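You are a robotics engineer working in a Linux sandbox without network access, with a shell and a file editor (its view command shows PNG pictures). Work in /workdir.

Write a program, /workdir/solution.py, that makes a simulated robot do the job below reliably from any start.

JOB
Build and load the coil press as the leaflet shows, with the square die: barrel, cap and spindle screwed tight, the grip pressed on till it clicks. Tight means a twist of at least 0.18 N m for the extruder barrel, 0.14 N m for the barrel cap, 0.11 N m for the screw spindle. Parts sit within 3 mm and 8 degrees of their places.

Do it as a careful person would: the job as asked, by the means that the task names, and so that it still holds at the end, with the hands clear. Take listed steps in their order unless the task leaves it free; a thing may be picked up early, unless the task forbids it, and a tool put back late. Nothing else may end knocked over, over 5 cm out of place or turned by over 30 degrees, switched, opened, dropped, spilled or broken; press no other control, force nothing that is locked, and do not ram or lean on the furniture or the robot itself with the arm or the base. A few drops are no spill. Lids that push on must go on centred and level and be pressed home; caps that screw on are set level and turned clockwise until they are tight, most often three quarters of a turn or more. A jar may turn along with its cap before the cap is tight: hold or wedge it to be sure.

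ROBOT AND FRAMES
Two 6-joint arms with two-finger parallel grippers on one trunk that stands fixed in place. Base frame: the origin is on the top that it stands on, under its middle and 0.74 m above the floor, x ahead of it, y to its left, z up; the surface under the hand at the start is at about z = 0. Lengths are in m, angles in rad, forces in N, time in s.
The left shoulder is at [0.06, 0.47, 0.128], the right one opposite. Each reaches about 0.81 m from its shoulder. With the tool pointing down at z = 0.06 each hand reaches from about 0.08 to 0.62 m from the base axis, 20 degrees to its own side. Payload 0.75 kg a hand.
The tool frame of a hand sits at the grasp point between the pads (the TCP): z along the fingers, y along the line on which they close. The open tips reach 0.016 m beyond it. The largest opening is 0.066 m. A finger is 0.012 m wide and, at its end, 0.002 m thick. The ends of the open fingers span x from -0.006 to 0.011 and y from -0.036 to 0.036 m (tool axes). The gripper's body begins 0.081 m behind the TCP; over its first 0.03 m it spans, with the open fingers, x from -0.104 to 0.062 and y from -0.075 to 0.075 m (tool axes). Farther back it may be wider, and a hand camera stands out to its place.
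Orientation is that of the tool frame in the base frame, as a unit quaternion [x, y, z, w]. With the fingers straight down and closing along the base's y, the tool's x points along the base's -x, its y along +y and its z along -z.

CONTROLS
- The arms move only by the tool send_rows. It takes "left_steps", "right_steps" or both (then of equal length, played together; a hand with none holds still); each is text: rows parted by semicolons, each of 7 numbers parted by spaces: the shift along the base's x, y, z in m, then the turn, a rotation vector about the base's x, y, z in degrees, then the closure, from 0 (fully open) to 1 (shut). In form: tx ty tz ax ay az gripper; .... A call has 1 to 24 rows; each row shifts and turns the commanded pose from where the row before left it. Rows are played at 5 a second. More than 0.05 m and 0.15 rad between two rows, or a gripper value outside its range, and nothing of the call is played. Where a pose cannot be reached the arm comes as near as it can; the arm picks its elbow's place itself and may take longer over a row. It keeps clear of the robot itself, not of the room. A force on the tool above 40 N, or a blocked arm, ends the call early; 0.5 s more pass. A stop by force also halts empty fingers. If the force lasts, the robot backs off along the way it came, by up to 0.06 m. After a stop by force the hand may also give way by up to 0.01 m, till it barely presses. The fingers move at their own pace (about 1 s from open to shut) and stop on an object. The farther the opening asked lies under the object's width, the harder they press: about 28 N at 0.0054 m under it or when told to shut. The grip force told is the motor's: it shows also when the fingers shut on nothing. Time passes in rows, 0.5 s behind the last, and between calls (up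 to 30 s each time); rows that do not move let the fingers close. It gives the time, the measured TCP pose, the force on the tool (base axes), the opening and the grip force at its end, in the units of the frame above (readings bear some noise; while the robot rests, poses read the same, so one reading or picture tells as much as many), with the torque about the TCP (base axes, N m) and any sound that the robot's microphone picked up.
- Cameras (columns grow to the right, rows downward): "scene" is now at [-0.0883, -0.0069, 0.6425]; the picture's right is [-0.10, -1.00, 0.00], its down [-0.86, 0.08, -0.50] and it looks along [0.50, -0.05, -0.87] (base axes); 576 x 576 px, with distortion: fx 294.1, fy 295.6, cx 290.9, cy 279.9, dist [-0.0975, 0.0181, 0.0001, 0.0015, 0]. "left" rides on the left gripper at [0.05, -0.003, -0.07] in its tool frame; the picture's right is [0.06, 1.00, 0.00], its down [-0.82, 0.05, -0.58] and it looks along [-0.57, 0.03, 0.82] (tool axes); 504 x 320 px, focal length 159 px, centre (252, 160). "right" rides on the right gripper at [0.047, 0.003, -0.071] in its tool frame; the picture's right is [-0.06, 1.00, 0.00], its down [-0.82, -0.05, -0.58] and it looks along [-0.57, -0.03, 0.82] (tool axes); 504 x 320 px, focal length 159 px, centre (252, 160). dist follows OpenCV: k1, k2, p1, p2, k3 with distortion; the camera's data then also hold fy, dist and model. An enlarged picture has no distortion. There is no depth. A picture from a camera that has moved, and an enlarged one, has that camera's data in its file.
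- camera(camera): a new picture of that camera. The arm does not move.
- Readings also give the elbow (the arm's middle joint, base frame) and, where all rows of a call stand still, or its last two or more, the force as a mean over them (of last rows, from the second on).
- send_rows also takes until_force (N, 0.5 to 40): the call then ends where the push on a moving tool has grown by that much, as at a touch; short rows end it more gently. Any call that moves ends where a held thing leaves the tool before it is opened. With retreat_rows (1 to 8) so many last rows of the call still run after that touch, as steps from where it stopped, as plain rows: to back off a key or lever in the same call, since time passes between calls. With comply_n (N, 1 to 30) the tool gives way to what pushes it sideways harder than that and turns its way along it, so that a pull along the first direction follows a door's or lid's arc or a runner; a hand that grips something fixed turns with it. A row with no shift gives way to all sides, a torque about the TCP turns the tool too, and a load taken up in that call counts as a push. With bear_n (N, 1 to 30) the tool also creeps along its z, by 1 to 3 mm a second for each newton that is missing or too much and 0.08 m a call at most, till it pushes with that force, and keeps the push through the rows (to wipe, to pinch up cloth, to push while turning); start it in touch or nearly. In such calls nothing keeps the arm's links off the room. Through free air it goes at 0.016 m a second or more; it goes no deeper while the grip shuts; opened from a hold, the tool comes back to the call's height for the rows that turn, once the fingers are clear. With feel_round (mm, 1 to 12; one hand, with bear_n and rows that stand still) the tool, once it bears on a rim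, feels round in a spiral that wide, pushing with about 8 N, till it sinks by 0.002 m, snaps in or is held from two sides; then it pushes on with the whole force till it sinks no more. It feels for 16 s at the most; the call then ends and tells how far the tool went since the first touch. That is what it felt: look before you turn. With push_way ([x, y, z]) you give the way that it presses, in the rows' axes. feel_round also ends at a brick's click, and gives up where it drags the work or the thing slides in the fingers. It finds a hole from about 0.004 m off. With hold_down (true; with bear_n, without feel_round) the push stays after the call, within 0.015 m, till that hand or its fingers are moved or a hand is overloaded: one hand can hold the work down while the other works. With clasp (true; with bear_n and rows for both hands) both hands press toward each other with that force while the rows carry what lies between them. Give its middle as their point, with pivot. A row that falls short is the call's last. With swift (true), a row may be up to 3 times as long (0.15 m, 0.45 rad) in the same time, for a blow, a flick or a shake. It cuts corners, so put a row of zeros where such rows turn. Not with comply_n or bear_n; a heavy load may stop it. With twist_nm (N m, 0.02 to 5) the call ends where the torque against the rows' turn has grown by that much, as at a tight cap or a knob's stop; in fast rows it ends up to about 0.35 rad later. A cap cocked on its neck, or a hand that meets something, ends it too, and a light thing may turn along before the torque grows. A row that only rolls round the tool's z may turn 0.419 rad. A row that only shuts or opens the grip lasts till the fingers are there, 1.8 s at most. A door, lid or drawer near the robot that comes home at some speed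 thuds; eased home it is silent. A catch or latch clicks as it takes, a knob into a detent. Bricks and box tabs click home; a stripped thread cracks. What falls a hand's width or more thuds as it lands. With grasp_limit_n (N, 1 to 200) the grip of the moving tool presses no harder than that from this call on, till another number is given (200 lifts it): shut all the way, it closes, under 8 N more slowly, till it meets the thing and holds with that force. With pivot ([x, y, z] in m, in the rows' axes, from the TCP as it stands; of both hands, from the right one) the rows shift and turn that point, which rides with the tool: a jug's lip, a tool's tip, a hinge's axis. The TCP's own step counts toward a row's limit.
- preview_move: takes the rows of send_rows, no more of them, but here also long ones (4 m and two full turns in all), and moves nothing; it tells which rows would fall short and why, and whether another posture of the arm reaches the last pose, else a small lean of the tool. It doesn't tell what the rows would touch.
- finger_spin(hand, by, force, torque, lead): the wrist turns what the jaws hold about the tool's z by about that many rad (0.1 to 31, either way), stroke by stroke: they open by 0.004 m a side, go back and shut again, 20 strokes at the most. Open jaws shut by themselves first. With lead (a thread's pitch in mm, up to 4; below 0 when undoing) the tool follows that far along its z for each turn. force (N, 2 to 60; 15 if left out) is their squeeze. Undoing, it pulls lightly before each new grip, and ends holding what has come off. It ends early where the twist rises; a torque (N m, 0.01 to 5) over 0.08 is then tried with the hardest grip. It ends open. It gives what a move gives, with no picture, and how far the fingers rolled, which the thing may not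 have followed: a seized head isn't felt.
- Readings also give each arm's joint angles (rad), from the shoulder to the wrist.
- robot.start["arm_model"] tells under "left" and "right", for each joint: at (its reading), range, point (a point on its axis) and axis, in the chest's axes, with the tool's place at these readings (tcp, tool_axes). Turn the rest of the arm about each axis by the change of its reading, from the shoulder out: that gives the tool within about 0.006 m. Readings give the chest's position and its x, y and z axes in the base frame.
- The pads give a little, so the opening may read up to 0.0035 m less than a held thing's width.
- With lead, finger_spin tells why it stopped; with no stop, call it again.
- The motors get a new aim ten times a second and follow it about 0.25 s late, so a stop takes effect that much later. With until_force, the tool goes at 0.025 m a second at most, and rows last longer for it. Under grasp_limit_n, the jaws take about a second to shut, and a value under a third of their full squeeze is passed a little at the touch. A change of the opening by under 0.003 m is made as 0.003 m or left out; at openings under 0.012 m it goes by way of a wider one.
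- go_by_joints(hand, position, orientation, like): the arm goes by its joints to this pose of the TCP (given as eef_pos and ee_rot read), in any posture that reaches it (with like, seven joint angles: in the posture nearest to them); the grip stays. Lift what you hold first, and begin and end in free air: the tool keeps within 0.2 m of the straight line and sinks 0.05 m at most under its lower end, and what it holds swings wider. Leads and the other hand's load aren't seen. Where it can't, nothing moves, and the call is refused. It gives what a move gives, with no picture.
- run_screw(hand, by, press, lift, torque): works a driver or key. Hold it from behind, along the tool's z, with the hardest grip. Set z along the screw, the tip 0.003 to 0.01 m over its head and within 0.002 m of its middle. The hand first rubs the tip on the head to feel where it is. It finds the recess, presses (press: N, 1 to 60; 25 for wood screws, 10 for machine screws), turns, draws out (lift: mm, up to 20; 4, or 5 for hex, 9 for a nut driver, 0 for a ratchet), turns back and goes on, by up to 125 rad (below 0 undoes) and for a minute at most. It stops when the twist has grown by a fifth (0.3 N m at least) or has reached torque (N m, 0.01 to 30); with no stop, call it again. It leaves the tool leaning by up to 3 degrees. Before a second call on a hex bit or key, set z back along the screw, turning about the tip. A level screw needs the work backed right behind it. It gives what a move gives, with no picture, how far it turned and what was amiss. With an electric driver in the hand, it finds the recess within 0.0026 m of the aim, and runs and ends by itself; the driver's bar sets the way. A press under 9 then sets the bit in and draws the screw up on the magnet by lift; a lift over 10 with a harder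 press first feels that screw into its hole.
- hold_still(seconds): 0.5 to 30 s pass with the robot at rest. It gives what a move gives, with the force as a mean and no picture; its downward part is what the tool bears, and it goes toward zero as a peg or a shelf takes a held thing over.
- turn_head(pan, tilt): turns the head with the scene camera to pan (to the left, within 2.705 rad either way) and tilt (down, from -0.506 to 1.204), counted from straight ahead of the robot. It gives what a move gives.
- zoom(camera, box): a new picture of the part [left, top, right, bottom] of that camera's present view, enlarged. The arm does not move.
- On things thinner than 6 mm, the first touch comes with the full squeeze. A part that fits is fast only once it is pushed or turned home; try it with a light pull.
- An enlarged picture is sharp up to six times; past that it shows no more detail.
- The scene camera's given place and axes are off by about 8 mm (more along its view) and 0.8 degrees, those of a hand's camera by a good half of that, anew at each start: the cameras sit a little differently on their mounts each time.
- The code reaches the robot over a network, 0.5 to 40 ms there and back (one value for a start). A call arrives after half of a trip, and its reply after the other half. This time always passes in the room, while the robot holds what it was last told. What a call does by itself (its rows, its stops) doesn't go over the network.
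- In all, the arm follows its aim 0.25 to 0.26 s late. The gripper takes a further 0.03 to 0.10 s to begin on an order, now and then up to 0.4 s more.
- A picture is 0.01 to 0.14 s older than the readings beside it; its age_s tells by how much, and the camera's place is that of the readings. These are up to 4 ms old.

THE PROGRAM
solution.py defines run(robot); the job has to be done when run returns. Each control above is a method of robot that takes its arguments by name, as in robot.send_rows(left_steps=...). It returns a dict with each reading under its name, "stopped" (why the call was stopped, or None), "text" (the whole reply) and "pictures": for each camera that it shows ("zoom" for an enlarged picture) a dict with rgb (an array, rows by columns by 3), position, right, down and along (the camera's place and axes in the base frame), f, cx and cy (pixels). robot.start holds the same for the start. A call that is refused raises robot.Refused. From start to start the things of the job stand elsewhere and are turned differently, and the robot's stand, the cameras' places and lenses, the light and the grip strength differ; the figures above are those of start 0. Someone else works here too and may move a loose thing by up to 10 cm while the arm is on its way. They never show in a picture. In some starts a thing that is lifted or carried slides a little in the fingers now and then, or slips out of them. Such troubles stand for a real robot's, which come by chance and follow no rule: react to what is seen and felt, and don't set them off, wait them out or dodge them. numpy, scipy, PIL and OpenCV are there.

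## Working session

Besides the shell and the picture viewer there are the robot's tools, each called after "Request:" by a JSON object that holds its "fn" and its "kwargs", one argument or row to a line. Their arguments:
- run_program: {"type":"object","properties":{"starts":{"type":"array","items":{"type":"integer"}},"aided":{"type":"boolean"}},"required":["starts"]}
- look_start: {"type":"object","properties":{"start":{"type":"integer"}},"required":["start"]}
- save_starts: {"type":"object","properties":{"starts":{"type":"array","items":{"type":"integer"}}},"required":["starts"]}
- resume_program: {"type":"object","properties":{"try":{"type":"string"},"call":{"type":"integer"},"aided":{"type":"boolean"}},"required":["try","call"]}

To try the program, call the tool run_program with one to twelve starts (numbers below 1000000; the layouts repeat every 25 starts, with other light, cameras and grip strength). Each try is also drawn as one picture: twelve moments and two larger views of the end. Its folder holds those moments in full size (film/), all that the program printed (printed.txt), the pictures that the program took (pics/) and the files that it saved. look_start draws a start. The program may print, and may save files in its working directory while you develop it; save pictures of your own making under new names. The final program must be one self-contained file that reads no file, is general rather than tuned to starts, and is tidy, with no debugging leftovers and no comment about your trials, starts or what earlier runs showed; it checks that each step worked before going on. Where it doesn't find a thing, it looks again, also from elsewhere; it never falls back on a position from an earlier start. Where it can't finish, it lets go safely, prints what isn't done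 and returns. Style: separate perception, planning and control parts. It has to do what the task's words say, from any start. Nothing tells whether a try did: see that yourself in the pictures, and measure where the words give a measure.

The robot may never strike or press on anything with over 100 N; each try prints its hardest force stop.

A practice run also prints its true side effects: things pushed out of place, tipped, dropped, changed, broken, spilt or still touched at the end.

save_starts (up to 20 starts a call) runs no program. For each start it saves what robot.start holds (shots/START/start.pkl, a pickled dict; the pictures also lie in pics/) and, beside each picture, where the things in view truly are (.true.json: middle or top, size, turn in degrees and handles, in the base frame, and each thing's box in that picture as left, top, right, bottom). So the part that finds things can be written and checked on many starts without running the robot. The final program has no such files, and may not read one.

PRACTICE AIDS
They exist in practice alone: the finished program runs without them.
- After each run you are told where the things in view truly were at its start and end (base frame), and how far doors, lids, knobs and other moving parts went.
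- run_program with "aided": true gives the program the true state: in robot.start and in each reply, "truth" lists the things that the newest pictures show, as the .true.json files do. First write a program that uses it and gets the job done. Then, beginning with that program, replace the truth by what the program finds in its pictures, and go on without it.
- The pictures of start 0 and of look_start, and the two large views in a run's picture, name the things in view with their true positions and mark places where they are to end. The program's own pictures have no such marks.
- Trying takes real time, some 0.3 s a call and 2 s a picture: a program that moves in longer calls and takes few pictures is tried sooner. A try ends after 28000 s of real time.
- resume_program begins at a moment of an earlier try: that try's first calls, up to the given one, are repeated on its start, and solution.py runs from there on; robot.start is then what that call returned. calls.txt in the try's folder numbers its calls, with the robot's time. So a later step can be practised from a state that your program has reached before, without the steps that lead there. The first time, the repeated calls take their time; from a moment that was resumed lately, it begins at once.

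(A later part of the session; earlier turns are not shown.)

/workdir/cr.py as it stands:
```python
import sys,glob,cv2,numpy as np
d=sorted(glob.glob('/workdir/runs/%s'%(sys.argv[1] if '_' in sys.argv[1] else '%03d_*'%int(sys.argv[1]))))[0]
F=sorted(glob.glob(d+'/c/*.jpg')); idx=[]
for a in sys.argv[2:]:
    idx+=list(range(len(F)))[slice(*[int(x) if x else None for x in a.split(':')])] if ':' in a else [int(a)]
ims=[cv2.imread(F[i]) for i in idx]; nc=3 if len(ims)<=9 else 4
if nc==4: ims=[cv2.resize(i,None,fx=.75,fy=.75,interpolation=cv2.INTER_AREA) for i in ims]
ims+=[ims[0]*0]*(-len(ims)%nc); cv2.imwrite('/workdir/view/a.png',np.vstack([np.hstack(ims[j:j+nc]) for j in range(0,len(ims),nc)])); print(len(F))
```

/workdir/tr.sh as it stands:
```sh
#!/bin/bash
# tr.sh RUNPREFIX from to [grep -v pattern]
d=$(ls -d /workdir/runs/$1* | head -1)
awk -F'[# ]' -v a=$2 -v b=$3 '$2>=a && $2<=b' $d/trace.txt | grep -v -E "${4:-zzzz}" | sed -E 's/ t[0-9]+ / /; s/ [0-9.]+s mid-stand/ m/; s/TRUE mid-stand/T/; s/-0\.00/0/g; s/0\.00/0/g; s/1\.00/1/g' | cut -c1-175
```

Request:
{"fn": "run_program", "kwargs": {
  "starts": [100,101,103,108,110,115],
  "aided": true
}}

```text
start 100: the program ran to its end; ended at 498 s after 180 calls; force stops 0; side effects: none; picture: runs/049_start100/film.png
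truly, at the start (base frame, m): extruder stand middle [0.53, -0.075, 0.046], turned 90.0 degrees; sealing ring middle [0.49, -0.345, 0.023], turned 90.0 degrees; square die middle [0.58, -0.295, 0.023], turned 90.0 degrees; terracotta clay plug middle [0.366, 0.052, 0.018], turned -136.0 degrees; white clay plug middle [0.351, 0.119, 0.016], turned 93.0 degrees; extruder piston middle [0.573, 0.119, 0.022], turned -99.0 degrees; extruder barrel middle [0.436, -0.255, 0.037], turned -52.0 degrees; barrel cap middle [0.395, -0.042, 0.023], turned 157.0 degrees; screw spindle middle [0.446, 0.288, 0.012], turned 10.0 degrees; black hand grip middle [0.549, 0.269, 0.021], turned 152.0 degrees; coil press leaflet middle [0.207, -0.02, 0.133], turned 91.0 degrees; coil press ware board middle [0.51, -0.075, 0.02], turned 90.0 degrees; strap die middle [0.58, -0.225, 0.023], turned 90.0 degrees; teal t-shirt middle [0.382, 0.415, 0.035], its own corners (two of the hem, then the upper outer ends) [[0.462, 0.409, 0.002], [0.383, 0.389, 0.001], [0.364, 0.513, 0.001], [0.442, 0.341, 0.003]], the middle of its top edge [0.289, 0.467, 0.002], 18% lying open; round die middle [0.58, -0.365, 0.023], turned 90.0 degrees; blue towel middle [0.322, -0.541, 0.019], its own corners [[0.266, -0.623, 0.001], [0.216, -0.476, 0.002], [0.312, -0.466, 0.029], [0.437, -0.581, 0.001]], 25% lying open
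truly, at the end (base frame, m): extruder stand middle [0.53, -0.075, 0.046], turned 90.0 degrees; sealing ring middle [0.528, -0.074, 0.076], turned 71.0 degrees; square die middle [0.58, -0.295, 0.023], turned 90.0 degrees; terracotta clay plug middle [0.366, 0.052, 0.018], turned -136.0 degrees; white clay plug middle [0.351, 0.119, 0.016], turned 93.0 degrees; extruder piston middle [0.573, 0.119, 0.022], turned -99.0 degrees; extruder barrel middle [0.457, -0.239, 0.037], turned 30.0 degrees; barrel cap middle [0.395, -0.042, 0.023], turned 157.0 degrees; screw spindle middle [0.446, 0.288, 0.012], turned 10.0 degrees; black hand grip middle [0.549, 0.27, 0.021], turned 152.0 degrees; blue towel middle [0.322, -0.541, 0.019], its own corners [[0.266, -0.623, 0.001], [0.216, -0.476, 0.002], [0.312, -0.466, 0.029], [0.437, -0.581, 0.001]], 25% lying open; teal t-shirt middle [0.382, 0.415, 0.035], its own corners (two of the hem, then the upper outer ends) [[0.462, 0.409, 0.002], [0.383, 0.389, 0.001], [0.364, 0.513, 0.001], [0.442, 0.341, 0.003]], the middle of its top edge [0.289, 0.467, 0.002], 18% lying open; folded teal t-shirt middle [0.546, 0.668, 0.031], turned 91.0 degrees; folded teal t-shirt middle [0.537, 0.663, 0.01], turned 89.0 degrees; round die middle [0.58, -0.365, 0.023], turned 90.0 degrees
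#94 The sealing ring is not in its seat.
#107 Trouble: no hand can take the sealing ring as it lies.
#116 Trouble: the sealing ring is not where it was seen.
#119 The sealing ring is not in its seat.
#132 Trouble: no hand can take the sealing ring as it lies.
#141 Trouble: the sealing ring is not where it was seen.
#144 The sealing ring is not in its seat.
#157 Trouble: no hand can take the sealing ring as it lies.
#164 The sealing ring is not in its seat.
#177 Trouble: no hand can take the sealing ring as it lies.
#177 Stopped: the sealing ring could not be built in. Not built in: sealing ring, square die, extruder barrel, terracotta clay plug, white clay plug, extruder piston, barrel cap, screw spindle, black hand grip.

start 101: the program ran to its end; ended at 504 s after 185 calls; force stops 0; side effects: none; picture: runs/049_start101/film.png
truly, at the start (base frame, m): extruder stand middle [0.53, -0.075, 0.046], turned 90.0 degrees; sealing ring middle [0.49, -0.345, 0.023], turned 90.0 degrees; square die middle [0.58, -0.295, 0.023], turned 90.0 degrees; terracotta clay plug middle [0.393, -0.024, 0.024], turned 55.0 degrees; white clay plug middle [0.508, 0.122, 0.024], turned -124.0 degrees; extruder piston middle [0.399, 0.106, 0.022], turned 153.0 degrees; extruder barrel middle [0.399, -0.265, 0.036], turned -172.0 degrees; barrel cap middle [0.667, 0.171, 0.011], turned 81.0 degrees; screw spindle middle [0.618, 0.256, 0.021], turned 129.0 degrees; black hand grip middle [0.49, 0.22, 0.022], turned -23.0 degrees; coil press leaflet middle [0.213, -0.087, 0.133], turned 90.0 degrees; coil press ware board middle [0.51, -0.075, 0.02], turned 90.0 degrees; teal t-shirt middle [0.382, 0.415, 0.035], its own corners (two of the hem, then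 the upper outer ends) [[0.462, 0.409, 0.002], [0.383, 0.389, 0.001], [0.364, 0.513, 0.001], [0.442, 0.341, 0.003]], the middle of its top edge [0.289, 0.467, 0.002], 18% lying open; strap die middle [0.58, -0.225, 0.023], turned 90.0 degrees; round die middle [0.58, -0.365, 0.023], turned 90.0 degrees
truly, at the end (base frame, m): extruder stand middle [0.53, -0.075, 0.046], turned 90.0 degrees; sealing ring middle [0.53, -0.078, 0.077], turned 73.0 degrees; square die middle [0.58, -0.295, 0.023], turned 90.0 degrees; terracotta clay plug middle [0.393, -0.024, 0.024], turned 55.0 degrees; white clay plug middle [0.508, 0.122, 0.024], turned -124.0 degrees; extruder piston middle [0.399, 0.106, 0.022], turned 153.0 degrees; extruder barrel middle [0.4, -0.271, 0.035], turned -109.0 degrees; barrel cap middle [0.667, 0.171, 0.011], turned 81.0 degrees; screw spindle middle [0.618, 0.256, 0.021], turned 129.0 degrees; black hand grip middle [0.49, 0.22, 0.022], turned -23.0 degrees; blue towel middle [0.322, -0.541, 0.019], its own corners [[0.266, -0.623, 0.001], [0.216, -0.476, 0.002], [0.312, -0.466, 0.029], [0.437, -0.581, 0.001]], 25% lying open; teal t-shirt middle [0.382, 0.415, 0.035], its own corners (two of the hem, then the upper outer ends) [[0.462, 0.409, 0.002], [0.383, 0.389, 0.001], [0.364, 0.513, 0.001], [0.442, 0.341, 0.003]], the middle of its top edge [0.289, 0.467, 0.002], 18% lying open; folded teal t-shirt middle [0.546, 0.668, 0.031], turned 91.0 degrees; folded teal t-shirt middle [0.537, 0.663, 0.01], turned 89.0 degrees; round die middle [0.58, -0.365, 0.023], turned 90.0 degrees
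#82 The sealing ring stayed on the rim.
#99 The sealing ring is not in its seat.
#112 Trouble: the sealing ring is not where it was seen.
#119 The sealing ring is not in its seat.
#132 Trouble: no hand can take the sealing ring as it lies.
#141 Trouble: the sealing ring is not where it was seen.
#144 The sealing ring is not in its seat.
#157 Trouble: no hand can take the sealing ring as it lies.
#166 Trouble: the sealing ring is not where it was seen.
#169 The sealing ring is not in its seat.
#182 Trouble: no hand can take the sealing ring as it lies.
#182 Stopped: the sealing ring could not be built in. Not built in: sealing ring, square die, extruder barrel, terracotta clay plug, white clay plug, extruder piston, barrel cap, screw spindle, black hand grip.

start 103: the program ran to its end; ended at 2046 s after 897 calls; force stops 0; side effects: none; picture: runs/049_start103/film.png
truly, at the start (base frame, m): extruder stand middle [0.531, -0.073, 0.046], turned 88.0 degrees; sealing ring middle [0.482, -0.342, 0.023], turned 88.0 degrees; square die middle [0.574, -0.295, 0.023], turned 88.0 degrees; terracotta clay plug middle [0.598, 0.073, 0.024], turned -154.0 degrees; white clay plug middle [0.43, 0.003, 0.024], turned 12.0 degrees; extruder piston middle [0.424, 0.062, 0.022], turned 95.0 degrees; extruder barrel middle [0.374, -0.284, 0.033], turned 148.0 degrees; barrel cap middle [0.499, 0.068, 0.023], turned 78.0 degrees; screw spindle middle [0.59, 0.272, 0.017], turned 106.0 degrees; black hand grip middle [0.529, 0.195, 0.022], turned -36.0 degrees; coil press leaflet middle [0.231, -0.064, 0.133], turned 88.0 degrees; strap die middle [0.576, -0.225, 0.023], turned 88.0 degrees; coil press ware board middle [0.511, -0.073, 0.02],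 turned 88.0 degrees; round die middle [0.571, -0.365, 0.023], turned 88.0 degrees; blue towel middle [0.323, -0.541, 0.019], its own corners [[0.266, -0.623, 0.001], [0.216, -0.476, 0.002], [0.312, -0.466, 0.029], [0.437, -0.581, 0.001]], 25% lying open; teal t-shirt middle [0.382, 0.415, 0.035], its own corners (two of the hem, then the upper outer ends) [[0.462, 0.409, 0.002], [0.383, 0.389, 0.001], [0.364, 0.513, 0.001], [0.442, 0.342, 0.003]], the middle of its top edge [0.289, 0.467, 0.002], 18% lying open
truly, at the end (base frame, m): extruder stand middle [0.531, -0.073, 0.046], turned 88.0 degrees; sealing ring middle [0.532, -0.072, 0.064], turned 61.0 degrees; terracotta clay plug middle [0.532, -0.072, 0.165], turned 98.0 degrees; white clay plug middle [0.431, 0.003, 0.024], turned 12.0 degrees; extruder piston middle [0.425, 0.062, 0.022], turned 95.0 degrees; extruder barrel middle [0.531, -0.073, 0.114], turned 93.0 degrees; barrel cap middle [0.499, 0.068, 0.023], turned 78.0 degrees; screw spindle middle [0.591, 0.274, 0.017], turned 69.0 degrees; black hand grip middle [0.529, 0.195, 0.022], turned -36.0 degrees; blue towel middle [0.322, -0.541, 0.018], its own corners [[0.266, -0.623, 0.001], [0.216, -0.477, 0.002], [0.304, -0.47, 0.025], [0.437, -0.581, 0.001]], 26% lying open; teal t-shirt middle [0.382, 0.415, 0.035], its own corners (two of the hem, then the upper outer ends) [[0.462, 0.409, 0.002], [0.383, 0.389, 0.001], [0.364, 0.513, 0.001], [0.442, 0.342, 0.003]], the middle of its top edge [0.289, 0.467, 0.002], 18% lying open; folded teal t-shirt middle [0.545, 0.668, 0.031], turned 91.0 degrees; folded teal t-shirt middle [0.537, 0.663, 0.01], turned 89.0 degrees; round die middle [0.572, -0.365, 0.023], turned 88.0 degrees
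#12 Trouble: the board is not in sight.
#20 Trouble: the board is not in sight.
#97 The sealing ring stayed on the rim.
#116 The sealing ring is in place.
#141 The square die stayed on the rim.
#154 The square die stayed on the rim.
#167 The square die stayed on the rim.
#179 The square die stayed on the rim.
#196 The square die stayed on the rim.
#206 Trouble: the square die would not go in.
#231 The square die stayed on the rim.
#248 The square die is in place.
#254 Trouble: the extruder barrel is not where it was seen.
#269 Trouble: the extruder barrel does not lie as it was seen.
#435 The extruder barrel stopped turning under a twist of 0.17 N m.
#437 The extruder barrel is in place.
#489 The terracotta clay plug is not in its seat.
#500 Trouble: the terracotta clay plug is not where it was seen.
#550 Trouble: the terracotta clay plug is nowhere to be seen.
#600 Trouble: the terracotta clay plug is nowhere to be seen.
#649 Trouble: the terracotta clay plug is nowhere to be seen.
#698 Trouble: the terracotta clay plug is nowhere to be seen.
#748 Trouble: the terracotta clay plug is nowhere to be seen.
#797 Trouble: the terracotta clay plug is nowhere to be seen.
#846 Trouble: the terracotta clay plug is nowhere to be seen.
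#895 Trouble: the terracotta clay plug is nowhere to be seen.
#895 Stopped: the terracotta clay plug could not be built in. Not built in: terracotta clay plug, white clay plug, extruder piston, barrel cap, screw spindle, black hand grip.

start 108: the program ran to its end; ended at 1937 s after 854 calls; force stops 0; side effects: none; picture: runs/049_start108/film.png
truly, at the start (base frame, m): extruder stand middle [0.17, -0.025, 0.046], turned -90.0 degrees; sealing ring middle [0.21, 0.245, 0.023], turned -90.0 degrees; square die middle [0.12, 0.195, 0.023], turned -90.0 degrees; terracotta clay plug middle [0.236, -0.213, 0.024], turned 29.0 degrees; white clay plug middle [0.13, -0.137, 0.024], turned 170.0 degrees; extruder piston middle [0.034, -0.185, 0.01], turned 180.0 degrees; extruder barrel middle [0.022, 0.281, 0.029], turned 123.0 degrees; barrel cap middle [0.33, -0.169, 0.02], turned 162.0 degrees; screw spindle middle [0.297, -0.283, 0.024], turned -8.0 degrees; black hand grip middle [0.194, -0.317, 0.022], turned -40.0 degrees; coil press leaflet middle [0.493, 0.004, 0.133], turned -88.0 degrees; coil press ware board middle [0.19, -0.025, 0.02], turned -90.0 degrees; strap die middle [0.12, 0.125, 0.023], turned -90.0 degrees; round die middle [0.12, 0.265, 0.023], turned -90.0 degrees; blue towel middle [0.377, 0.441, 0.019], its own corners [[0.434, 0.523, 0.001], [0.484, 0.376, 0.002], [0.388, 0.366, 0.029], [0.263, 0.481, 0.001]], 25% lying open; teal t-shirt middle [0.318, -0.515, 0.035], its own corners (two of the hem, then the upper outer ends) [[0.238, -0.509, 0.002], [0.317, -0.489, 0.001], [0.336, -0.613, 0.001], [0.258, -0.442, 0.003]], the middle of its top edge [0.411, -0.567, 0.002], 18% lying open
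truly, at the end (base frame, m): extruder stand middle [0.127, -0.001, 0.046], turned -124.0 degrees; sealing ring middle [0.126, -0.001, 0.064], turned -176.0 degrees; terracotta clay plug middle [0.236, -0.212, 0.024], turned 29.0 degrees; white clay plug middle [0.13, -0.136, 0.024], turned 170.0 degrees; extruder piston middle [0.034, -0.185, 0.01], turned 180.0 degrees; extruder barrel middle [0.127, -0.001, 0.114], turned 100.0 degrees; barrel cap middle [0.332, -0.169, 0.019], turned 163.0 degrees; screw spindle middle [0.297, -0.283, 0.024], turned -8.0 degrees; black hand grip middle [0.194, -0.316, 0.022], turned -40.0 degrees; teal t-shirt middle [0.318, -0.515, 0.035], its own corners (two of the hem, then the upper outer ends) [[0.238, -0.509, 0.002], [0.317, -0.489, 0.001], [0.336, -0.613, 0.001], [0.258, -0.442, 0.003]], the middle of its top edge [0.411, -0.567, 0.002], 18% lying open; blue towel middle [0.377, 0.441, 0.019], its own corners [[0.434, 0.523, 0.001], [0.484, 0.376, 0.002], [0.388, 0.366, 0.029], [0.263, 0.481, 0.001]], 25% lying open; folded teal t-shirt middle [0.155, -0.768, 0.031], turned -89.0 degrees; folded teal t-shirt middle [0.163, -0.763, 0.01], turned -91.0 degrees; round die middle [0.121, 0.266, 0.023], turned -90.0 degrees
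#103 The sealing ring is in place.
#123 Trouble: the left arm has no free way.
#134 The square die stayed on the rim.
#146 The square die stayed on the rim.
#157 The square die stayed on the rim.
#170 The square die stayed on the rim.
#184 The square die stayed on the rim.
#193 Trouble: the square die would not go in.
#213 The square die stayed on the rim.
#225 The square die stayed on the rim.
#236 The square die stayed on the rim.
#247 The square die stayed on the rim.
#258 The square die stayed on the rim.
#267 Trouble: the square die would not go in.
#288 The square die stayed on the rim.
#301 The square die stayed on the rim.
#313 The square die stayed on the rim.
#326 The square die stayed on the rim.
#338 The square die stayed on the rim.
#347 Trouble: the square die would not go in.
#377 The square die is not in its seat.
#395 Trouble: the square die is not where it was seen.
#399 The square die is in place.
#586 The extruder barrel is not in its seat.
#598 Trouble: the extruder barrel is not where it was seen.
#607 Trouble: the right arm has no free way.
#680 The extruder barrel is not in its seat.
#692 Trouble: the extruder barrel is not where it was seen.
#770 The extruder barrel is not in its seat.
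#780 Trouble: no hand can take the extruder barrel as it lies.
#792 Trouble: the extruder barrel is not where it was seen.
#834 Trouble: no hand can take the extruder barrel as it lies.
#850 Trouble: no hand can take the extruder barrel as it lies.
#850 Stopped: the extruder barrel could not be built in. Not built in: extruder barrel, terracotta clay plug, white clay plug, extruder piston, barrel cap, screw spindle, black hand grip.

start 110: the program ran to its end; ended at 516 s after 191 calls; force stops 0; side effects: none; picture: runs/049_start110/film.png
truly, at the start (base frame, m): extruder stand middle [0.479, -0.107, 0.046], turned 155.0 degrees; sealing ring middle [0.49, -0.345, 0.023], turned 90.0 degrees; square die middle [0.58, -0.295, 0.023], turned 90.0 degrees; terracotta clay plug middle [0.675, 0.029, 0.012], turned -36.0 degrees; white clay plug middle [0.417, 0.027, 0.024], turned 37.0 degrees; extruder piston middle [0.503, 0.048, 0.022], turned -107.0 degrees; extruder barrel middle [0.652, -0.33, 0.032], turned 6.0 degrees; barrel cap middle [0.408, 0.11, 0.023], turned 134.0 degrees; screw spindle middle [0.331, 0.238, 0.012], turned 159.0 degrees; black hand grip middle [0.583, 0.225, 0.022], turned -102.0 degrees; coil press leaflet middle [0.206, -0.119, 0.133], turned 102.0 degrees; round die middle [0.58, -0.365, 0.023], turned 90.0 degrees; strap die middle [0.58, -0.225, 0.023], turned 90.0 degrees; blue towel middle [0.322, -0.541, 0.019], its own corners [[0.266, -0.623, 0.001], [0.216, -0.476, 0.002], [0.312, -0.466, 0.029], [0.437, -0.581, 0.001]], 25% lying open; coil press ware board middle [0.51, -0.075, 0.02], turned 90.0 degrees; teal t-shirt middle [0.382, 0.415, 0.035], its own corners (two of the hem, then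 the upper outer ends) [[0.462, 0.409, 0.002], [0.383, 0.389, 0.001], [0.364, 0.513, 0.001], [0.442, 0.341, 0.003]], the middle of its top edge [0.289, 0.467, 0.002], 18% lying open
truly, at the end (base frame, m): extruder stand middle [0.479, -0.107, 0.046], turned 155.0 degrees; sealing ring middle [0.476, -0.11, 0.077], turned -169.0 degrees; square die middle [0.58, -0.295, 0.023], turned 90.0 degrees; terracotta clay plug middle [0.675, 0.029, 0.012], turned -36.0 degrees; white clay plug middle [0.417, 0.027, 0.024], turned 37.0 degrees; extruder piston middle [0.503, 0.048, 0.022], turned -107.0 degrees; extruder barrel middle [0.653, -0.336, 0.031], turned -63.0 degrees; barrel cap middle [0.408, 0.11, 0.023], turned 134.0 degrees; screw spindle middle [0.331, 0.238, 0.012], turned 159.0 degrees; black hand grip middle [0.583, 0.225, 0.022], turned -102.0 degrees; blue towel middle [0.322, -0.541, 0.019], its own corners [[0.266, -0.623, 0.001], [0.216, -0.476, 0.002], [0.312, -0.466, 0.029], [0.437, -0.581, 0.001]], 25% lying open; teal t-shirt middle [0.382, 0.415, 0.035], its own corners (two of the hem, then the upper outer ends) [[0.462, 0.409, 0.002], [0.383, 0.389, 0.001], [0.364, 0.513, 0.001], [0.442, 0.341, 0.003]], the middle of its top edge [0.289, 0.467, 0.002], 18% lying open; folded teal t-shirt middle [0.546, 0.668, 0.031], turned 91.0 degrees; folded teal t-shirt middle [0.537, 0.663, 0.01], turned 89.0 degrees; round die middle [0.58, -0.365, 0.023], turned 90.0 degrees
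#87 The sealing ring stayed on the rim.
#104 The sealing ring is not in its seat.
#117 Trouble: the sealing ring is not where it was seen.
#124 The sealing ring is not in its seat.
#137 Trouble: no hand can take the sealing ring as it lies.
#146 Trouble: the sealing ring is not where it was seen.
#149 The sealing ring is not in its seat.
#162 Trouble: the sealing ring is not where it was seen.
#169 The sealing ring is not in its seat.
#182 Trouble: the sealing ring is not where it was seen.
#189 The sealing ring is not in its seat.
#189 Stopped: the sealing ring could not be built in. Not built in: sealing ring, square die, extruder barrel, terracotta clay plug, white clay plug, extruder piston, barrel cap, screw spindle, black hand grip.

start 115: the program ran to its end; ended at 81 s after 46 calls; force stops 0; side effects: none; picture: runs/049_start115/film.png
truly, at the start (base frame, m): extruder stand middle [0.601, 0.149, 0.045], turned -8.0 degrees; sealing ring middle [0.485, -0.344, 0.023], turned 89.0 degrees; square die middle [0.576, -0.295, 0.023], turned 89.0 degrees; terracotta clay plug middle [0.352, 0.06, 0.016], turned 85.0 degrees; white clay plug middle [0.639, 0.034, 0.024], turned 112.0 degrees; extruder piston middle [0.438, 0.0, 0.022], turned 28.0 degrees; extruder barrel middle [0.403, -0.245, 0.037], turned -139.0 degrees; barrel cap middle [0.439, 0.123, 0.023], turned 2.0 degrees; screw spindle middle [0.407, 0.18, 0.024], turned -118.0 degrees; black hand grip middle [0.572, 0.278, 0.018], turned 115.0 degrees; coil press leaflet middle [0.223, -0.082, 0.133], turned 88.0 degrees; coil press ware board middle [0.509, -0.074, 0.02], turned 89.0 degrees; teal t-shirt middle [0.382, 0.415, 0.035], its own corners (two of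 the hem, then the upper outer ends) [[0.462, 0.409, 0.002], [0.383, 0.389, 0.001], [0.364, 0.513, 0.001], [0.442, 0.341, 0.003]], the middle of its top edge [0.289, 0.467, 0.002], 18% lying open; strap die middle [0.577, -0.225, 0.023], turned 89.0 degrees; round die middle [0.575, -0.365, 0.023], turned 89.0 degrees
truly, at the end (base frame, m): extruder stand middle [0.601, 0.149, 0.045], turned -8.0 degrees; sealing ring middle [0.485, -0.344, 0.023], turned 89.0 degrees; square die middle [0.576, -0.295, 0.023], turned 89.0 degrees; terracotta clay plug middle [0.352, 0.06, 0.016], turned 85.0 degrees; white clay plug middle [0.639, 0.034, 0.024], turned 112.0 degrees; extruder piston middle [0.438, 0.0, 0.022], turned 28.0 degrees; extruder barrel middle [0.403, -0.245, 0.037], turned -139.0 degrees; barrel cap middle [0.439, 0.123, 0.023], turned 2.0 degrees; screw spindle middle [0.407, 0.18, 0.024], turned -118.0 degrees; black hand grip middle [0.572, 0.278, 0.018], turned 115.0 degrees; blue towel middle [0.322, -0.541, 0.019], its own corners [[0.266, -0.623, 0.001], [0.216, -0.476, 0.002], [0.312, -0.466, 0.029], [0.437, -0.581, 0.001]], 25% lying open; teal t-shirt middle [0.382, 0.415, 0.035], its own corners (two of the hem, then the upper outer ends) [[0.462, 0.409, 0.002], [0.383, 0.389, 0.001], [0.364, 0.513, 0.001], [0.442, 0.341, 0.003]], the middle of its top edge [0.289, 0.467, 0.002], 18% lying open; folded teal t-shirt middle [0.546, 0.668, 0.031], turned 91.0 degrees; folded teal t-shirt middle [0.537, 0.663, 0.01], turned 89.0 degrees; round die middle [0.575, -0.365, 0.023], turned 89.0 degrees
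#18 Trouble: the right hand's views of the stand do not agree.
#32 Trouble: the right hand's views of the stand do not agree.
#46 Trouble: the right hand's views of the stand do not agree.
#46 Stopped: the work place could not be made out. Not built in: sealing ring, square die, extruder barrel, terracotta clay plug, white clay plug, extruder piston, barrel cap, screw spindle, black hand grip.
```

```bash
cd /workdir; tail -qn1 runs/049*/trace.txt | cut -c1-200; ./tr.sh 049_start100 60 108 'place '; ./tr.sh 049_start101 70 100 'place '
```

```text
#180 t498 end wall 433 cpu 103 {'turn_head': array([1.  , 0.77, 0.  ]), 'camera': array([1.  , 0.96, 0.  ]), 'send_rows': array([ 126.  ,  201.13, 1737.  ]), 'zoom': array([52.  , 32.83,  0.  ])}
#185 t504 end wall 408 cpu 93 {'turn_head': array([1.  , 0.73, 0.  ]), 'camera': array([1.  , 1.21, 0.  ]), 'send_rows': array([ 127. ,  196.8, 1771. ]), 'zoom': array([56.  , 35.14,  0.  ])}
#897 t2046 end wall 1481 cpu 339 {'turn_head': array([3.  , 3.04, 0.  ]), 'camera': array([3. , 3.7, 0. ]), 'send_rows': array([ 614.  ,  924.11, 6792.  ]), 'zoom': array([277.  , 122.99,   0.  ])}
#854 t1937 end wall 1505 cpu 264 {'turn_head': array([1.  , 0.52, 0.  ]), 'camera': array([1.  , 1.16, 0.  ]), 'send_rows': array([ 680.  , 1077.68, 6127.  ]), 'zoom': array([172.  ,  75.88,   0.  ])}
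#191 t516 end wall 418 cpu 89 {'turn_head': array([1.  , 0.67, 0.  ]), 'camera': array([1.  , 1.12, 0.  ]), 'send_rows': array([ 134.  ,  210.16, 1849.  ]), 'zoom': array([55. , 33.7,  0. ])}
#46 t79 end wall 230 cpu 92 {'turn_head': array([ 3.  , 13.45,  0.  ]), 'camera': array([3.  , 3.58, 0.  ]), 'send_rows': array([ 4.  ,  7.17, 80.  ]), 'zoom': array([36. , 26.8,  0. ])}
#61  c13 r stand [528.2 -61.9 12.1](0 -0.01 1) e0.71 c0.76 s0.58 d [-0.9 1.4 0.0] 0.3s
#61 calibrated right [ 0.21  0.67 -1.56  1.77  0.73  0.33] [8.6 6.9 0.1]
#61 checkpoint setup call 61
#61 checkpoint 0 call 61
#61 ===== sealing ring wall 253
#61   delivery l cost inf 0.1s
#61   delivery r cost 0.7 0.2s
#64  c14 r sealing ring [502.4 -329.2 21.4](-0.01 0 1) e0.86 c0.99 s0.83 d [1.2 -1.8 3.0] m [-35.0 -272.2 11.8] T [-40.0 -270.0 11.0] y90 t0
#64   delivery r cost 0.7 0.2s
#64 PICK r sealing ring cost 0.7 lean 32 tool [ 0.26  0.46 -0.85] -> [537.4 -57.0 80.0](0 0 1)
#67  c15 r sealing ring [501.7 -328.6 21.9](0 -0.01 1) e0.91 c1 s0.91 d [-0.7 0.6 0.5] m [-35.7 -271.6 12.3] T [-40.0 -270.0 11.0] y90 t0
#70 shut 20 op 5.3 F 20
#72  c16 r sealing ring [502.5 -328.9 62.7](0.07 -0.03 1) e0.87 c1 s0.67 d [-0.5 0.6 0.9] m [-34.7 -271.9 53.2] T [-40.0 -270.0 52.0] y89 t4
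#72 held [5.1 25.3 15.8](-0.54 -0.07 -0.84) op 053
#72 picked held [5.1 25.3 15.8](-0.54 -0.07 -0.84) op 053
#75  c17 r stand [536.9 -56.4 11.7](0 -0.01 1) e0.69 c1 s0.68 d [-0.5 0.4 -0.3] 0.3s
#77  c18 r sealing ring [537.7 -57.2 101.6](0 0 1) e0.86 c1 s0.67 d [0.0 0.1 -0.1] m [0.8 -0.4 92.4] T [1.0 0.0 92.0] y70 t1
#77 held [5.1 25.4 16.0](-0.54 -0.08 -0.84) op 053
#77 LEAD r sealing ring lean 33 stretch 0.87 [0.0 0.0]
#78     foot [-2.9 -0.4 74.5] aim [-1.6 1.9 78.0] tilt 0.20 F [1 1 5]
#79     foot [-2.5 1.6 75.0] aim [-1.6 2.0 76.0] tilt 0.20 F [-4 -3  3]
#80     foot [-1.5 2.8 76.0] aim [-1.5 2.0 75.7] tilt 0.20 F [-1 -1  4]
#81     foot [-1.6 1.2 74.2] aim [-1.5 2.0 75.7] tilt 0.20 F [-2 -3  2]
#82     foot [-1.9 2.4 75.3] aim [-1.5 2.0 76.7] tilt 0.20 F [-13 -13  -3]
#83     foot [-1.6 2.8 77.9] aim [-1.6 2.0 77.1] tilt 0.20 F [-14 -14  -2]
#84     foot [-1.0 2.7 78.2] aim [-1.6 2.0 77.7] tilt 0.20 F [-7 -7  0]
#85     foot [-2.9 -0.1 68.1] aim [-1.6 1.9 68.0] tilt 0.20 F [3 2 8]
#86     foot [-2.7 -0.2 66.0] aim [1.6 -1.9 67.0] tilt 0.20 F [2 6 9]
#87     foot [-1.9 1.3 67.6] aim [1.1 -1.4 64.0] tilt 0.11 F [11 12  5]
#87 led in [-1.9 1.3 67.6] tilt 0.11 F [11. 12.  5.] op 5.3
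#88  c19 r sealing ring [535.7 -56.0 80.9](0 0.05 1) e0.41 c1 s0.33 d [0.9 -0.6 1.6] m [-1.2 0.9 71.7] T [-3.0 2.0 73.0] y70 t2
#88   on press [0.8 1.2 69.2](0.05 0 1) yaw -109
#94  c20 r sealing ring [537.8 -57.7 74.2](-0.40 0.13 0.91) e0.90 c1 s0.92 d [-0.1 -0.6 12.3] m [-0.1 -0.6 64.7] T [-2.0 1.0 64.0] y71 t25
#94   on press [-0.9 -0.9 62.5](0.14 0.40 0.91) yaw -2
#94 >> The sealing ring is not in its seat.
#94   delivery l cost inf 0.1s
#94   delivery r cost 1.5 0.3s
#97  c21 r sealing ring [537.8 -57.8 74.2](-0.41 0.12 0.91) e0.82 c0.98 s0.79 d [0.0 -0.1 0.1] m [-0.1 -0.7 64.8] T [-2.0 1.0 64.0] y71 t25
#97   delivery r cost inf 0.4s
#97   ferry right 4.1 s cost inf
#103  c22 l sealing ring [547.2 -70.8 47.8](-0.13 0.45 0.89) e0.45 c0.63 s0.33 d [-6.0 -20.4 13.0] m [10.1 -12.9 38.3] T [-2.0 1.0 64.0] y71 t25
#107  c23 l sealing ring [532.8 -57.8 73.4](-0.38 0.14 0.91) e0.83 c0.99 s0.81 d [-21.1 -8.1 38.6] m [-5.0 -0.7 64.0] T [-2.0 1.0 64.0] y71 t25
#107   delivery l cost inf 0.1s
#107   ferry left 1.5 s cost inf
#107 >> Trouble: no hand can take the sealing ring as it lies.
#107   delivery l cost inf 0.1s
#107   delivery r cost inf 0.4s
#70 shut 20 op 5.3 F 20
#72  c16 r sealing ring [480.7 -356.1 59.6](0.03 -0.01 1) e0.89 c1 s0.70 d [-0.8 -0.8 1.1] m [-43.7 -271.6 50.1] T [-40.0 -272.0 50.0] y93 t2
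#72 held [6.9 25.0 15.6](-0.53 -0.03 -0.84) op 053
#72 picked held [6.9 25.0 15.6](-0.53 -0.03 -0.84) op 053
#74  c17 r stand [524.3 -85.0 11.7](0 0 1) e0.72 c1 s0.67 d [-0.2 -0.4 -0.3] 0.3s
#76  c18 r sealing ring [522.6 -84.0 96.3](0.01 0 1) e0.90 c1 s0.70 d [-0.1 0.0 0.0] m [-1.6 0.9 87.0] T [-1.0 1.0 87.0] y73 t0
#76 held [6.9 25.1 15.5](-0.54 -0.04 -0.84) op 053
#76 LEAD r sealing ring lean 32 stretch 0.86 [0.0 0.0]
#77     foot [-0.4 2.1 78.5] aim [-1.7 1.9 78.0] tilt 0.20 F [4 2 6]
#78     foot [-1.9 1.1 77.4] aim [-1.6 1.9 77.7] tilt 0.20 F [3 2 4]
#79     foot [-3.2 0.6 66.5] aim [-1.7 1.9 68.0] tilt 0.20 F [2 2 8]
#80     foot [-2.3 0.4 65.5] aim [1.7 -1.9 67.0] tilt 0.19 F [4 5 8]
#81     foot [1.3 0.6 66.7] aim [1.2 -1.3 64.0] tilt 0.11 F [-5 -2  4]
#81 led in [1.3 0.6 66.7] tilt 0.11 F [-5. -2.  4.] op 5.3
#82  c19 r sealing ring [525.4 -83.9 80.2](-0.02 0.02 1) e0.89 c1 s0.70 d [-0.1 0.2 1.8] m [1.0 1.0 70.9] T [1.0 1.0 71.0] y73 t2
#82   on press [1.0 -1.1 68.5](0.02 0.02 1) yaw -110
#82 >> The sealing ring stayed on the rim.
#84  c20 r sealing ring [526.1 -85.4 98.0](-0.02 0.03 1) e0.90 c1 s0.70 d [-0.1 0.2 1.7] m [1.8 -0.4 88.7] T [2.0 0.0 88.0] y72 t2
#84 held [6.0 25.3 14.0](-0.54 -0.12 -0.83) op 049
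#86  c21 r stand [524.2 -85.3 11.9](0 0 1) e0.82 c1 s0.81 d [-0.1 -0.3 0.1] 0.3s
#88  c22 r sealing ring [524.5 -85.7 105.9](-0.01 -0.01 1) e0.90 c1 s0.70 d [0.0 0.0 -0.1] m [0.3 -0.6 96.5] T [1.0 -1.0 97.0] y73 t1
#88 held [6.0 25.3 14.1](-0.54 -0.12 -0.83) op 049
#88 LEAD r sealing ring lean 33 stretch 0.85 [2.0 0.0]
#89     foot [-0.2 0.5 78.9] aim [-0.3 0.4 78.0] tilt 0.20 F [3 2 5]
#90     foot [-0.6 -1.0 66.6] aim [-0.3 0.4 68.0] tilt 0.20 F [2 4 8]
#91     foot [-0.1 -2.2 63.4] aim [3.0 -3.4 67.0] tilt 0.20 F [0 2 6]
#92     foot [0.6 -1.9 64.1] aim [2.5 -2.8 64.0] tilt 0.11 F [-1 -1 -3]
#92 led in [0.6 -1.9 64.1] tilt 0.11 F [-1. -1. -3.] op 5.3
#93  c23 r sealing ring [523.8 -87.2 79.7](0.01 -0.06 1) e0.86 c1 s0.63 d [-0.8 -0.5 3.7] m [-0.4 -2.3 70.3] T [0.0 -2.0 70.0] y76 t4
#93   on press [-2.1 0.4 67.8](-0.06 -0.01 1) yaw -109
#99  c24 r sealing ring [524.4 -85.5 74.8](0 -0.44 0.90) e0.85 c1 s0.88 d [0.2 -1.5 12.6] m [0.2 -1.5 65.1] T [0.0 -3.0 65.0] y73 t26
#99   on press [-0.4 -0.2 62.9](-0.44 0 0.90) yaw -0
#99 >> The sealing ring is not in its seat.
#99   delivery l cost inf 0.1s
#99   delivery r cost inf 0.3s
```

```bash
cd /workdir; python cr.py 049_start100 15 18 19 20 21 23; cp view/a.png view/b.png;  python cr.py 049_start101 19 23 24; python -c "
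import cv2,numpy as np
cv2.imwrite('view/a.png',np.vstack([cv2.imread('view/b.png'),cv2.imread('view/a.png')]))"
```

```text
40
44
```

View /workdir/view/a.png

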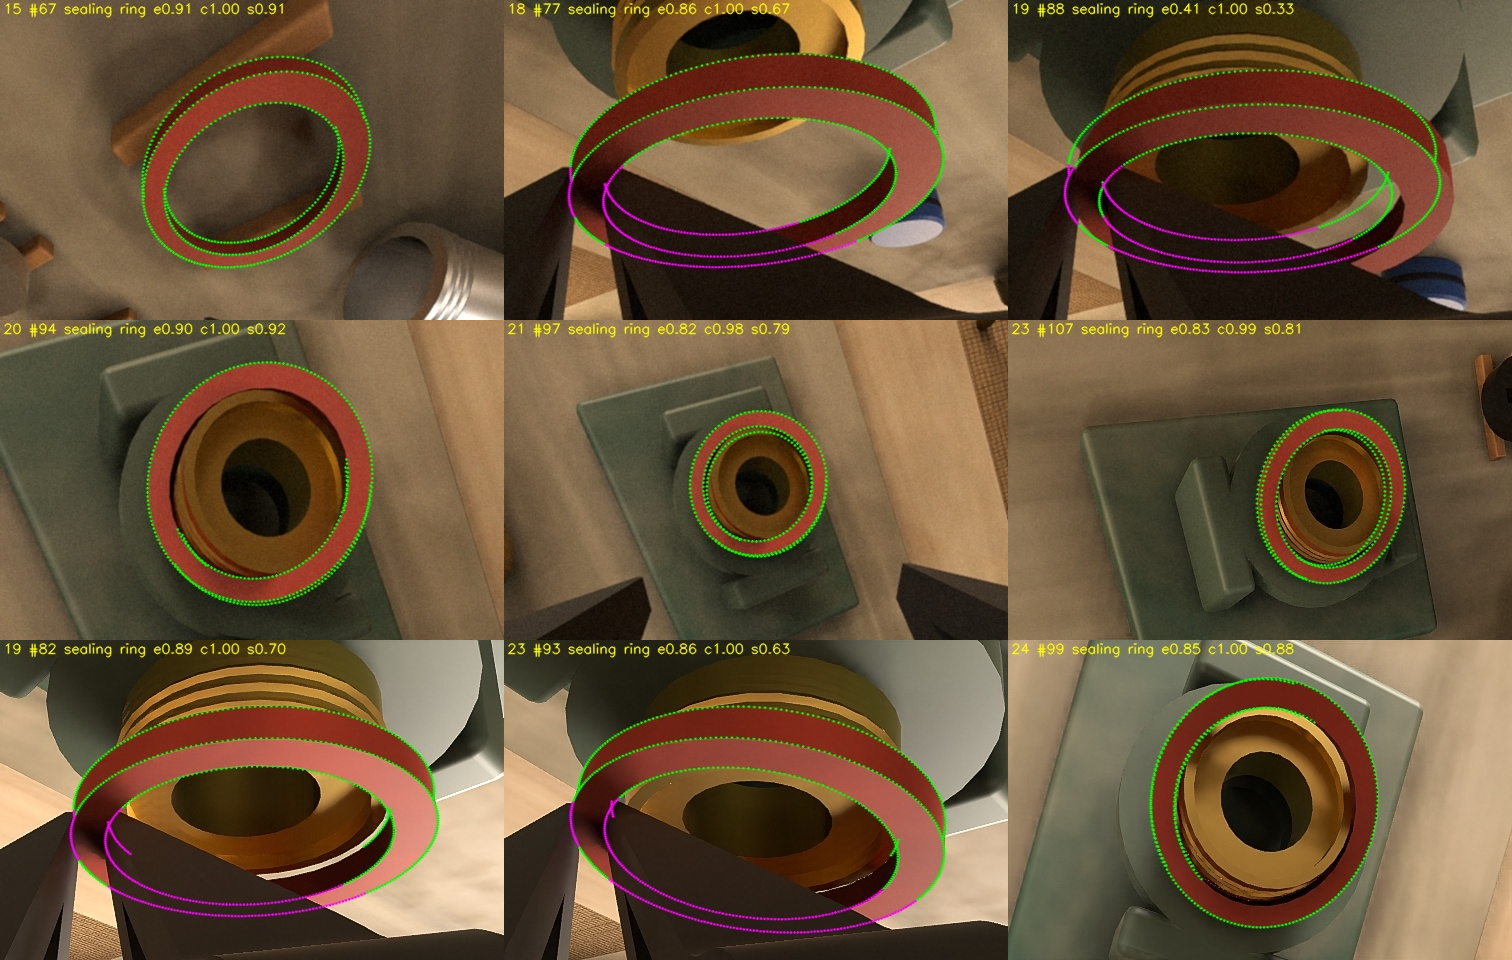

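```bash
cd /workdir; ./tr.sh 049_start103 116 182 'place |delivery|held'; ./tr.sh 049_start103 218 249 'place |delivery|held'
```

```text
#116  c24 r sealing ring [531.4 -71.6 61.7](0.02 0.01 1) e0.80 c1 s0.81 d [-1.7 -0.2 -0.0] m [-1.7 -0.2 52.4] T [1.0 0.0 53.0] y61 t0
#116   on press [-0.3 1.7 50.0](0.01 -0.02 1) yaw 0
#116 >> The sealing ring is in place.
#116 checkpoint 1 call 116
#116 ===== square die wall 303
#120  c25 r square die [577.3 -292.5 16.3](-0.02 -0.02 1) e0.74 c1 s0.74 d [3.9 1.1 -3.4] m [44.1 -221.1 9.2] T [43.0 -222.0 11.0] y88 t0
#120 PICK r square die cost 0.7 lean 32 tool [ 0.37  0.38 -0.85] -> [533.1 -71.4 79.7](0 0 1)
#123  c26 r square die [576.8 -293.3 18.0](-0.01 -0.01 1) e0.78 c1 s0.77 d [-0.5 -0.8 1.7] m [43.6 -221.9 10.8] T [43.0 -222.0 11.0] y88 t0
#126 shut 200 op 36.0 F 33
#128  c27 r square die [575.5 -293.6 56.1](0 0 1) e0.74 c1 s0.61 d [0.2 -0.3 -0.1] m [42.3 -222.2 48.9] T [42.0 -222.0 49.0] y88 t1
#130  c28 r stand [533.2 -71.1 11.9](0 0 1) e0.69 c1 s0.61 d [-0.1 0.3 0.2] 0.3s
#132  c29 r square die [531.1 -70.6 99.8](0 0 1) e0.74 c1 s0.61 d [0.1 0.1 -0.1] m [-1.8 0.7 92.3] T [-1.0 1.0 93.0] y88 t1
#132 LEAD r square die lean 31 stretch 0.88 [0.0 0.0]
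#133     foot [-1.2 -1.3 78.7] aim [-1.8 -1.7 78.0] tilt 0.14 F [-20 -16  -6]
#134     foot [-0.3 -2.2 78.5] aim [-1.8 -1.7 78.0] tilt 0.15 F [-13 -11  -3]
#135     foot [-3.4 -1.6 77.7] aim [-1.8 -1.8 78.2] tilt 0.15 F [-17 -13  -5]
#136     foot [-2.6 -1.6 77.9] aim [-1.8 -1.8 78.1] tilt 0.15 F [-20 -16  -5]
#137     foot [-1.4 -2.2 77.4] aim [-1.8 -1.8 78.1] tilt 0.15 F [-20 -16  -5]
#138     foot [-1.2 -3.7 66.6] aim [-1.8 -1.7 68.0] tilt 0.16 F [13 11 13]
#139     foot [-0.6 -1.9 66.6] aim [1.8 1.7 67.0] tilt 0.17 F [-25 -21   2]
#140     foot [0.4 -0.9 67.1] aim [0.7 0.7 60.0] tilt 0.01 F [11 10  8]
#140 led in [0.4 -0.9 67.1] tilt 0.01 F [11. 10.  8.] op 35.9
#141  c30 r square die [532.8 -72.7 79.6](-0.02 0.01 1) e0.71 c1 s0.61 d [-0.5 -0.5 0.5] m [-0.1 -1.4 72.2] T [1.0 -1.0 72.0] y86 t1
#141   on press [-1.5 -0.0 67.7](0.01 0.02 1) yaw -90
#141 >> The square die stayed on the rim.
#143  c31 r square die [535.6 -73.9 97.3](-0.01 0.02 1) e0.74 c1 s0.60 d [-0.4 -0.4 0.5] m [2.7 -2.5 89.9] T [3.0 -3.0 90.0] y85 t2
#145  c32 r stand [533.4 -70.6 11.8](-0.01 0 1) e0.72 c1 s0.64 d [0.3 0.5 -0.2] 0.3s
#147  c33 r square die [531.6 -73.0 107.3](0 0 1) e0.77 c1 s0.63 d [-0.0 0.0 0.0] m [-1.4 -2.1 100.1] T [-1.0 -2.0 100.0] y87 t0
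#147 LEAD r square die lean 31 stretch 0.89 [2.0 0.0]
#148     foot [1.1 -1.0 76.8] aim [-0.3 -0.4 78.0] tilt 0.14 F [-19 -18  -5]
#149     foot [0.6 -0.6 77.9] aim [-0.3 -0.4 77.5] tilt 0.15 F [-20 -18  -5]
#150     foot [0.2 -0.5 77.8] aim [-0.3 -0.4 77.7] tilt 0.15 F [-15 -13  -4]
#151     foot [-1.4 -1.3 67.7] aim [-0.3 -0.4 68.0] tilt 0.16 F [11  9 15]
#152     foot [-0.6 0.3 67.8] aim [3.1 3.3 67.0] tilt 0.18 F [-11 -11  10]
#153     foot [1.0 1.5 68.3] aim [2.1 2.2 60.0] tilt 0.01 F [6 5 9]
#153 led in [1.0 1.5 68.3] tilt 0.01 F [6. 5. 9.] op 35.9
#154  c34 r square die [532.7 -70.8 80.4](0.06 0.05 1) e0.74 c1 s0.61 d [-1.0 -1.1 0.2] m [-0.0 0.4 73.1] T [1.0 1.0 73.0] y86 t5
#154   on press [0.2 0.3 68.6](0.06 -0.06 1) yaw -91
#154 >> The square die stayed on the rim.
#156  c35 r square die [533.4 -70.0 97.9](0.08 0.06 1) e0.73 c1 s0.60 d [-0.6 -0.7 -0.0] m [0.7 1.2 90.6] T [1.0 1.0 91.0] y86 t6
#158  c36 r stand [533.7 -70.2 11.8](-0.01 -0.01 1) e0.67 c1 s0.57 d [0.4 0.5 0.0] 0.3s
#160  c37 r square die [534.0 -72.0 93.3](0.01 0.01 1) e0.74 c1 s0.60 d [-0.1 -0.1 0.0] m [0.7 -1.4 86.0] T [2.0 -1.0 86.0] y88 t1
#160 LEAD r square die lean 36 stretch 0.86 [-2.0 0.0]
#161     foot [-2.0 -2.7 83.7] aim [-3.0 -3.4 78.0] tilt 0.14 F [-18 -15  -5]
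#162     foot [-2.6 -2.7 78.2] aim [-3.0 -3.4 78.1] tilt 0.15 F [-14 -12  -3]
#163     foot [-3.2 -2.8 77.1] aim [-2.9 -3.4 77.9] tilt 0.15 F [-5 -4 -1]
#164     foot [-5.2 -5.2 67.9] aim [-3.0 -3.4 68.0] tilt 0.16 F [ 9  7 14]
#165     foot [-0.9 -1.7 68.0] aim [0.3 0.4 67.0] tilt 0.16 F [-17 -16   0]
#166     foot [-0.1 -0.3 68.1] aim [-0.7 -0.8 60.0] tilt 0.01 F [14 11  6]
#166 led in [-0.1 -0.3 68.1] tilt 0.01 F [14. 11.  6.] op 35.9
#167  c38 r square die [533.0 -71.0 80.0](-0.01 -0.01 1) e0.77 c1 s0.64 d [-0.1 -0.2 0.1] m [-0.3 -0.4 72.7] T [1.0 0.0 72.0] y88 t0
#167   on press [-0.4 0.2 68.2](-0.01 0.01 1) yaw -89
#167 >> The square die stayed on the rim.
#169  c39 r square die [533.5 -70.5 100.8](0 0 1) e0.77 c1 s0.64 d [0.0 0.0 0.0] m [0.2 0.2 93.5] T [1.0 0.0 93.0] y88 t1
#171  c40 r stand [533.6 -70.4 11.8](-0.01 -0.01 1) e0.65 c1 s0.53 d [0.2 0.1 0.0] 0.3s
#173  c41 r square die [534.0 -70.9 95.2](0.01 0.01 1) e0.73 c1 s0.60 d [-0.0 0.0 -0.0] m [0.8 -0.2 87.8] T [2.0 0.0 88.0] y87 t2
#173 LEAD r square die lean 35 stretch 0.87 [0.0 1.3]
#174     foot [-4.9 -2.2 82.3] aim [-2.6 -1.0 78.0] tilt 0.14 F [-18 -15  -5]
#175     foot [-2.7 -1.1 77.1] aim [-2.7 -1.1 78.1] tilt 0.14 F [-16 -13  -2]
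#176     foot [-3.5 -2.7 67.8] aim [-2.6 -1.0 68.0] tilt 0.16 F [-4 -4  7]
#177     foot [-0.4 -0.3 68.0] aim [0.6 2.7 67.0] tilt 0.16 F [-23 -20   1]
#178     foot [0.1 0.2 67.6] aim [-0.3 1.6 60.0] tilt 0.01 F [10  8  7]
#178 led in [0.1 0.2 67.6] tilt 0.01 F [10.  8.  7.] op 35.9
#179  c42 r square die [532.9 -70.9 79.6](0 0 1) e0.75 c1 s0.63 d [-0.4 -0.3 0.2] m [-0.3 -0.1 72.3] T [1.0 1.0 72.0] y88 t1
#179   on press [-0.2 0.3 67.8](0 0 1) yaw -89
#179 >> The square die stayed on the rim.
#181  c43 r square die [534.5 -68.9 102.2](0 0.01 1) e0.78 c1 s0.64 d [-0.1 -0.0 0.0] m [1.3 1.8 94.8] T [2.0 2.0 95.0] y88 t1
#219  c52 r square die [396.5 -358.4 53.4](-0.02 0 1) e0.74 c1 s0.67 d [0.6 -0.7 -0.2] m [-137.2 -287.7 46.1] T [-138.0 -287.0 46.0] y123 t1
#222  c53 r stand [533.5 -70.8 11.8](0 0 1) e0.71 c1 s0.65 d [-0.2 -0.2 -0.0] 0.4s
#224  c54 r square die [532.5 -72.4 100.3](0.01 0.01 1) e0.72 c1 s0.59 d [-0.2 -0.1 -0.2] m [-0.7 -1.3 93.0] T [0.0 -1.0 93.0] y83 t1
#224 LEAD r square die lean 32 stretch 0.88 [0.0 0.0]
#225     foot [-1.2 -0.8 76.6] aim [-1.7 -1.8 78.0] tilt 0.15 F [-20 -15  -5]
#226     foot [-0.9 -1.7 76.0] aim [-1.7 -1.8 77.3] tilt 0.15 F [-15 -11  -4]
#227     foot [-1.5 -1.7 79.1] aim [-1.6 -1.8 77.3] tilt 0.15 F [-20 -16  -5]
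#228     foot [-2.4 -2.7 66.6] aim [-1.7 -1.8 68.0] tilt 0.16 F [14 11 12]
#229     foot [-0.3 -0.6 66.6] aim [1.7 1.8 67.0] tilt 0.17 F [-22 -19  -1]
#230     foot [0.5 0.1 66.9] aim [0.7 0.7 60.0] tilt 0 F [14 12  7]
#230 led in [0.5 0.1 66.9] tilt 0 F [14. 12.  7.] op 35.9
#231  c55 r square die [533.8 -70.8 79.0](-0.06 -0.05 1) e0.63 c1 s0.59 d [-0.1 -0.1 0.2] m [0.3 0.1 71.7] T [0.0 0.0 72.0] y87 t4
#231   on press [0.3 -0.6 67.2](-0.05 0.06 1) yaw -89
#231 >> The square die stayed on the rim.
#233  c56 r square die [533.7 -72.3 96.2](-0.05 -0.04 1) e0.77 c1 s0.67 d [-0.1 -0.1 0.2] m [0.3 -1.3 88.9] T [0.0 -1.0 89.0] y87 t3
#235  c57 r stand [533.6 -70.4 11.7](-0.01 0 1) e0.69 c1 s0.60 d [0.2 0.6 -0.0] 0.4s
#237  c58 r square die [533.1 -71.3 100.2](0 0 1) e0.77 c1 s0.68 d [-0.1 0.0 0.0] m [-0.1 -0.7 93.0] T [0.0 0.0 93.0] y88 t1
#237 LEAD r square die lean 28 stretch 0.91 [2.0 0.0]
#238     foot [-0.3 -0.9 78.1] aim [-0.3 -0.4 78.0] tilt 0.15 F [-21 -20  -7]
#239     foot [-1.9 -1.5 66.9] aim [-0.3 -0.4 68.0] tilt 0.16 F [11  9 13]
#240     foot [-1.0 -0.4 66.8] aim [3.0 3.3 67.0] tilt 0.17 F [-24 -20   4]
#241     foot [0.1 0.0 67.1] aim [2.0 2.2 60.0] tilt 0 F [12  9 10]
#241 led in [0.1 0.0 67.1] tilt 0 F [12.  9. 10.] op 35.9
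#242  c59 r square die [533.1 -70.8 78.9](-0.01 -0.02 1) e0.71 c1 s0.66 d [-0.3 -0.3 0.1] m [-0.2 -0.3 71.7] T [0.0 1.0 72.0] y86 t1
#242   on press [-0.2 0.1 67.2](-0.02 0.01 1) yaw -89
#248  c60 r square die [531.6 -71.0 77.0](0.02 0 1) e0.63 c1 s0.60 d [-1.5 -0.4 0.2] m [-1.5 -0.4 69.7] T [0.0 1.0 70.0] y86 t0
#248   on press [-0.4 1.6 65.2](0 -0.02 1) yaw 1
#248 >> The square die is in place.
#248 checkpoint 2 call 248
#248 ===== extruder barrel wall 484
```

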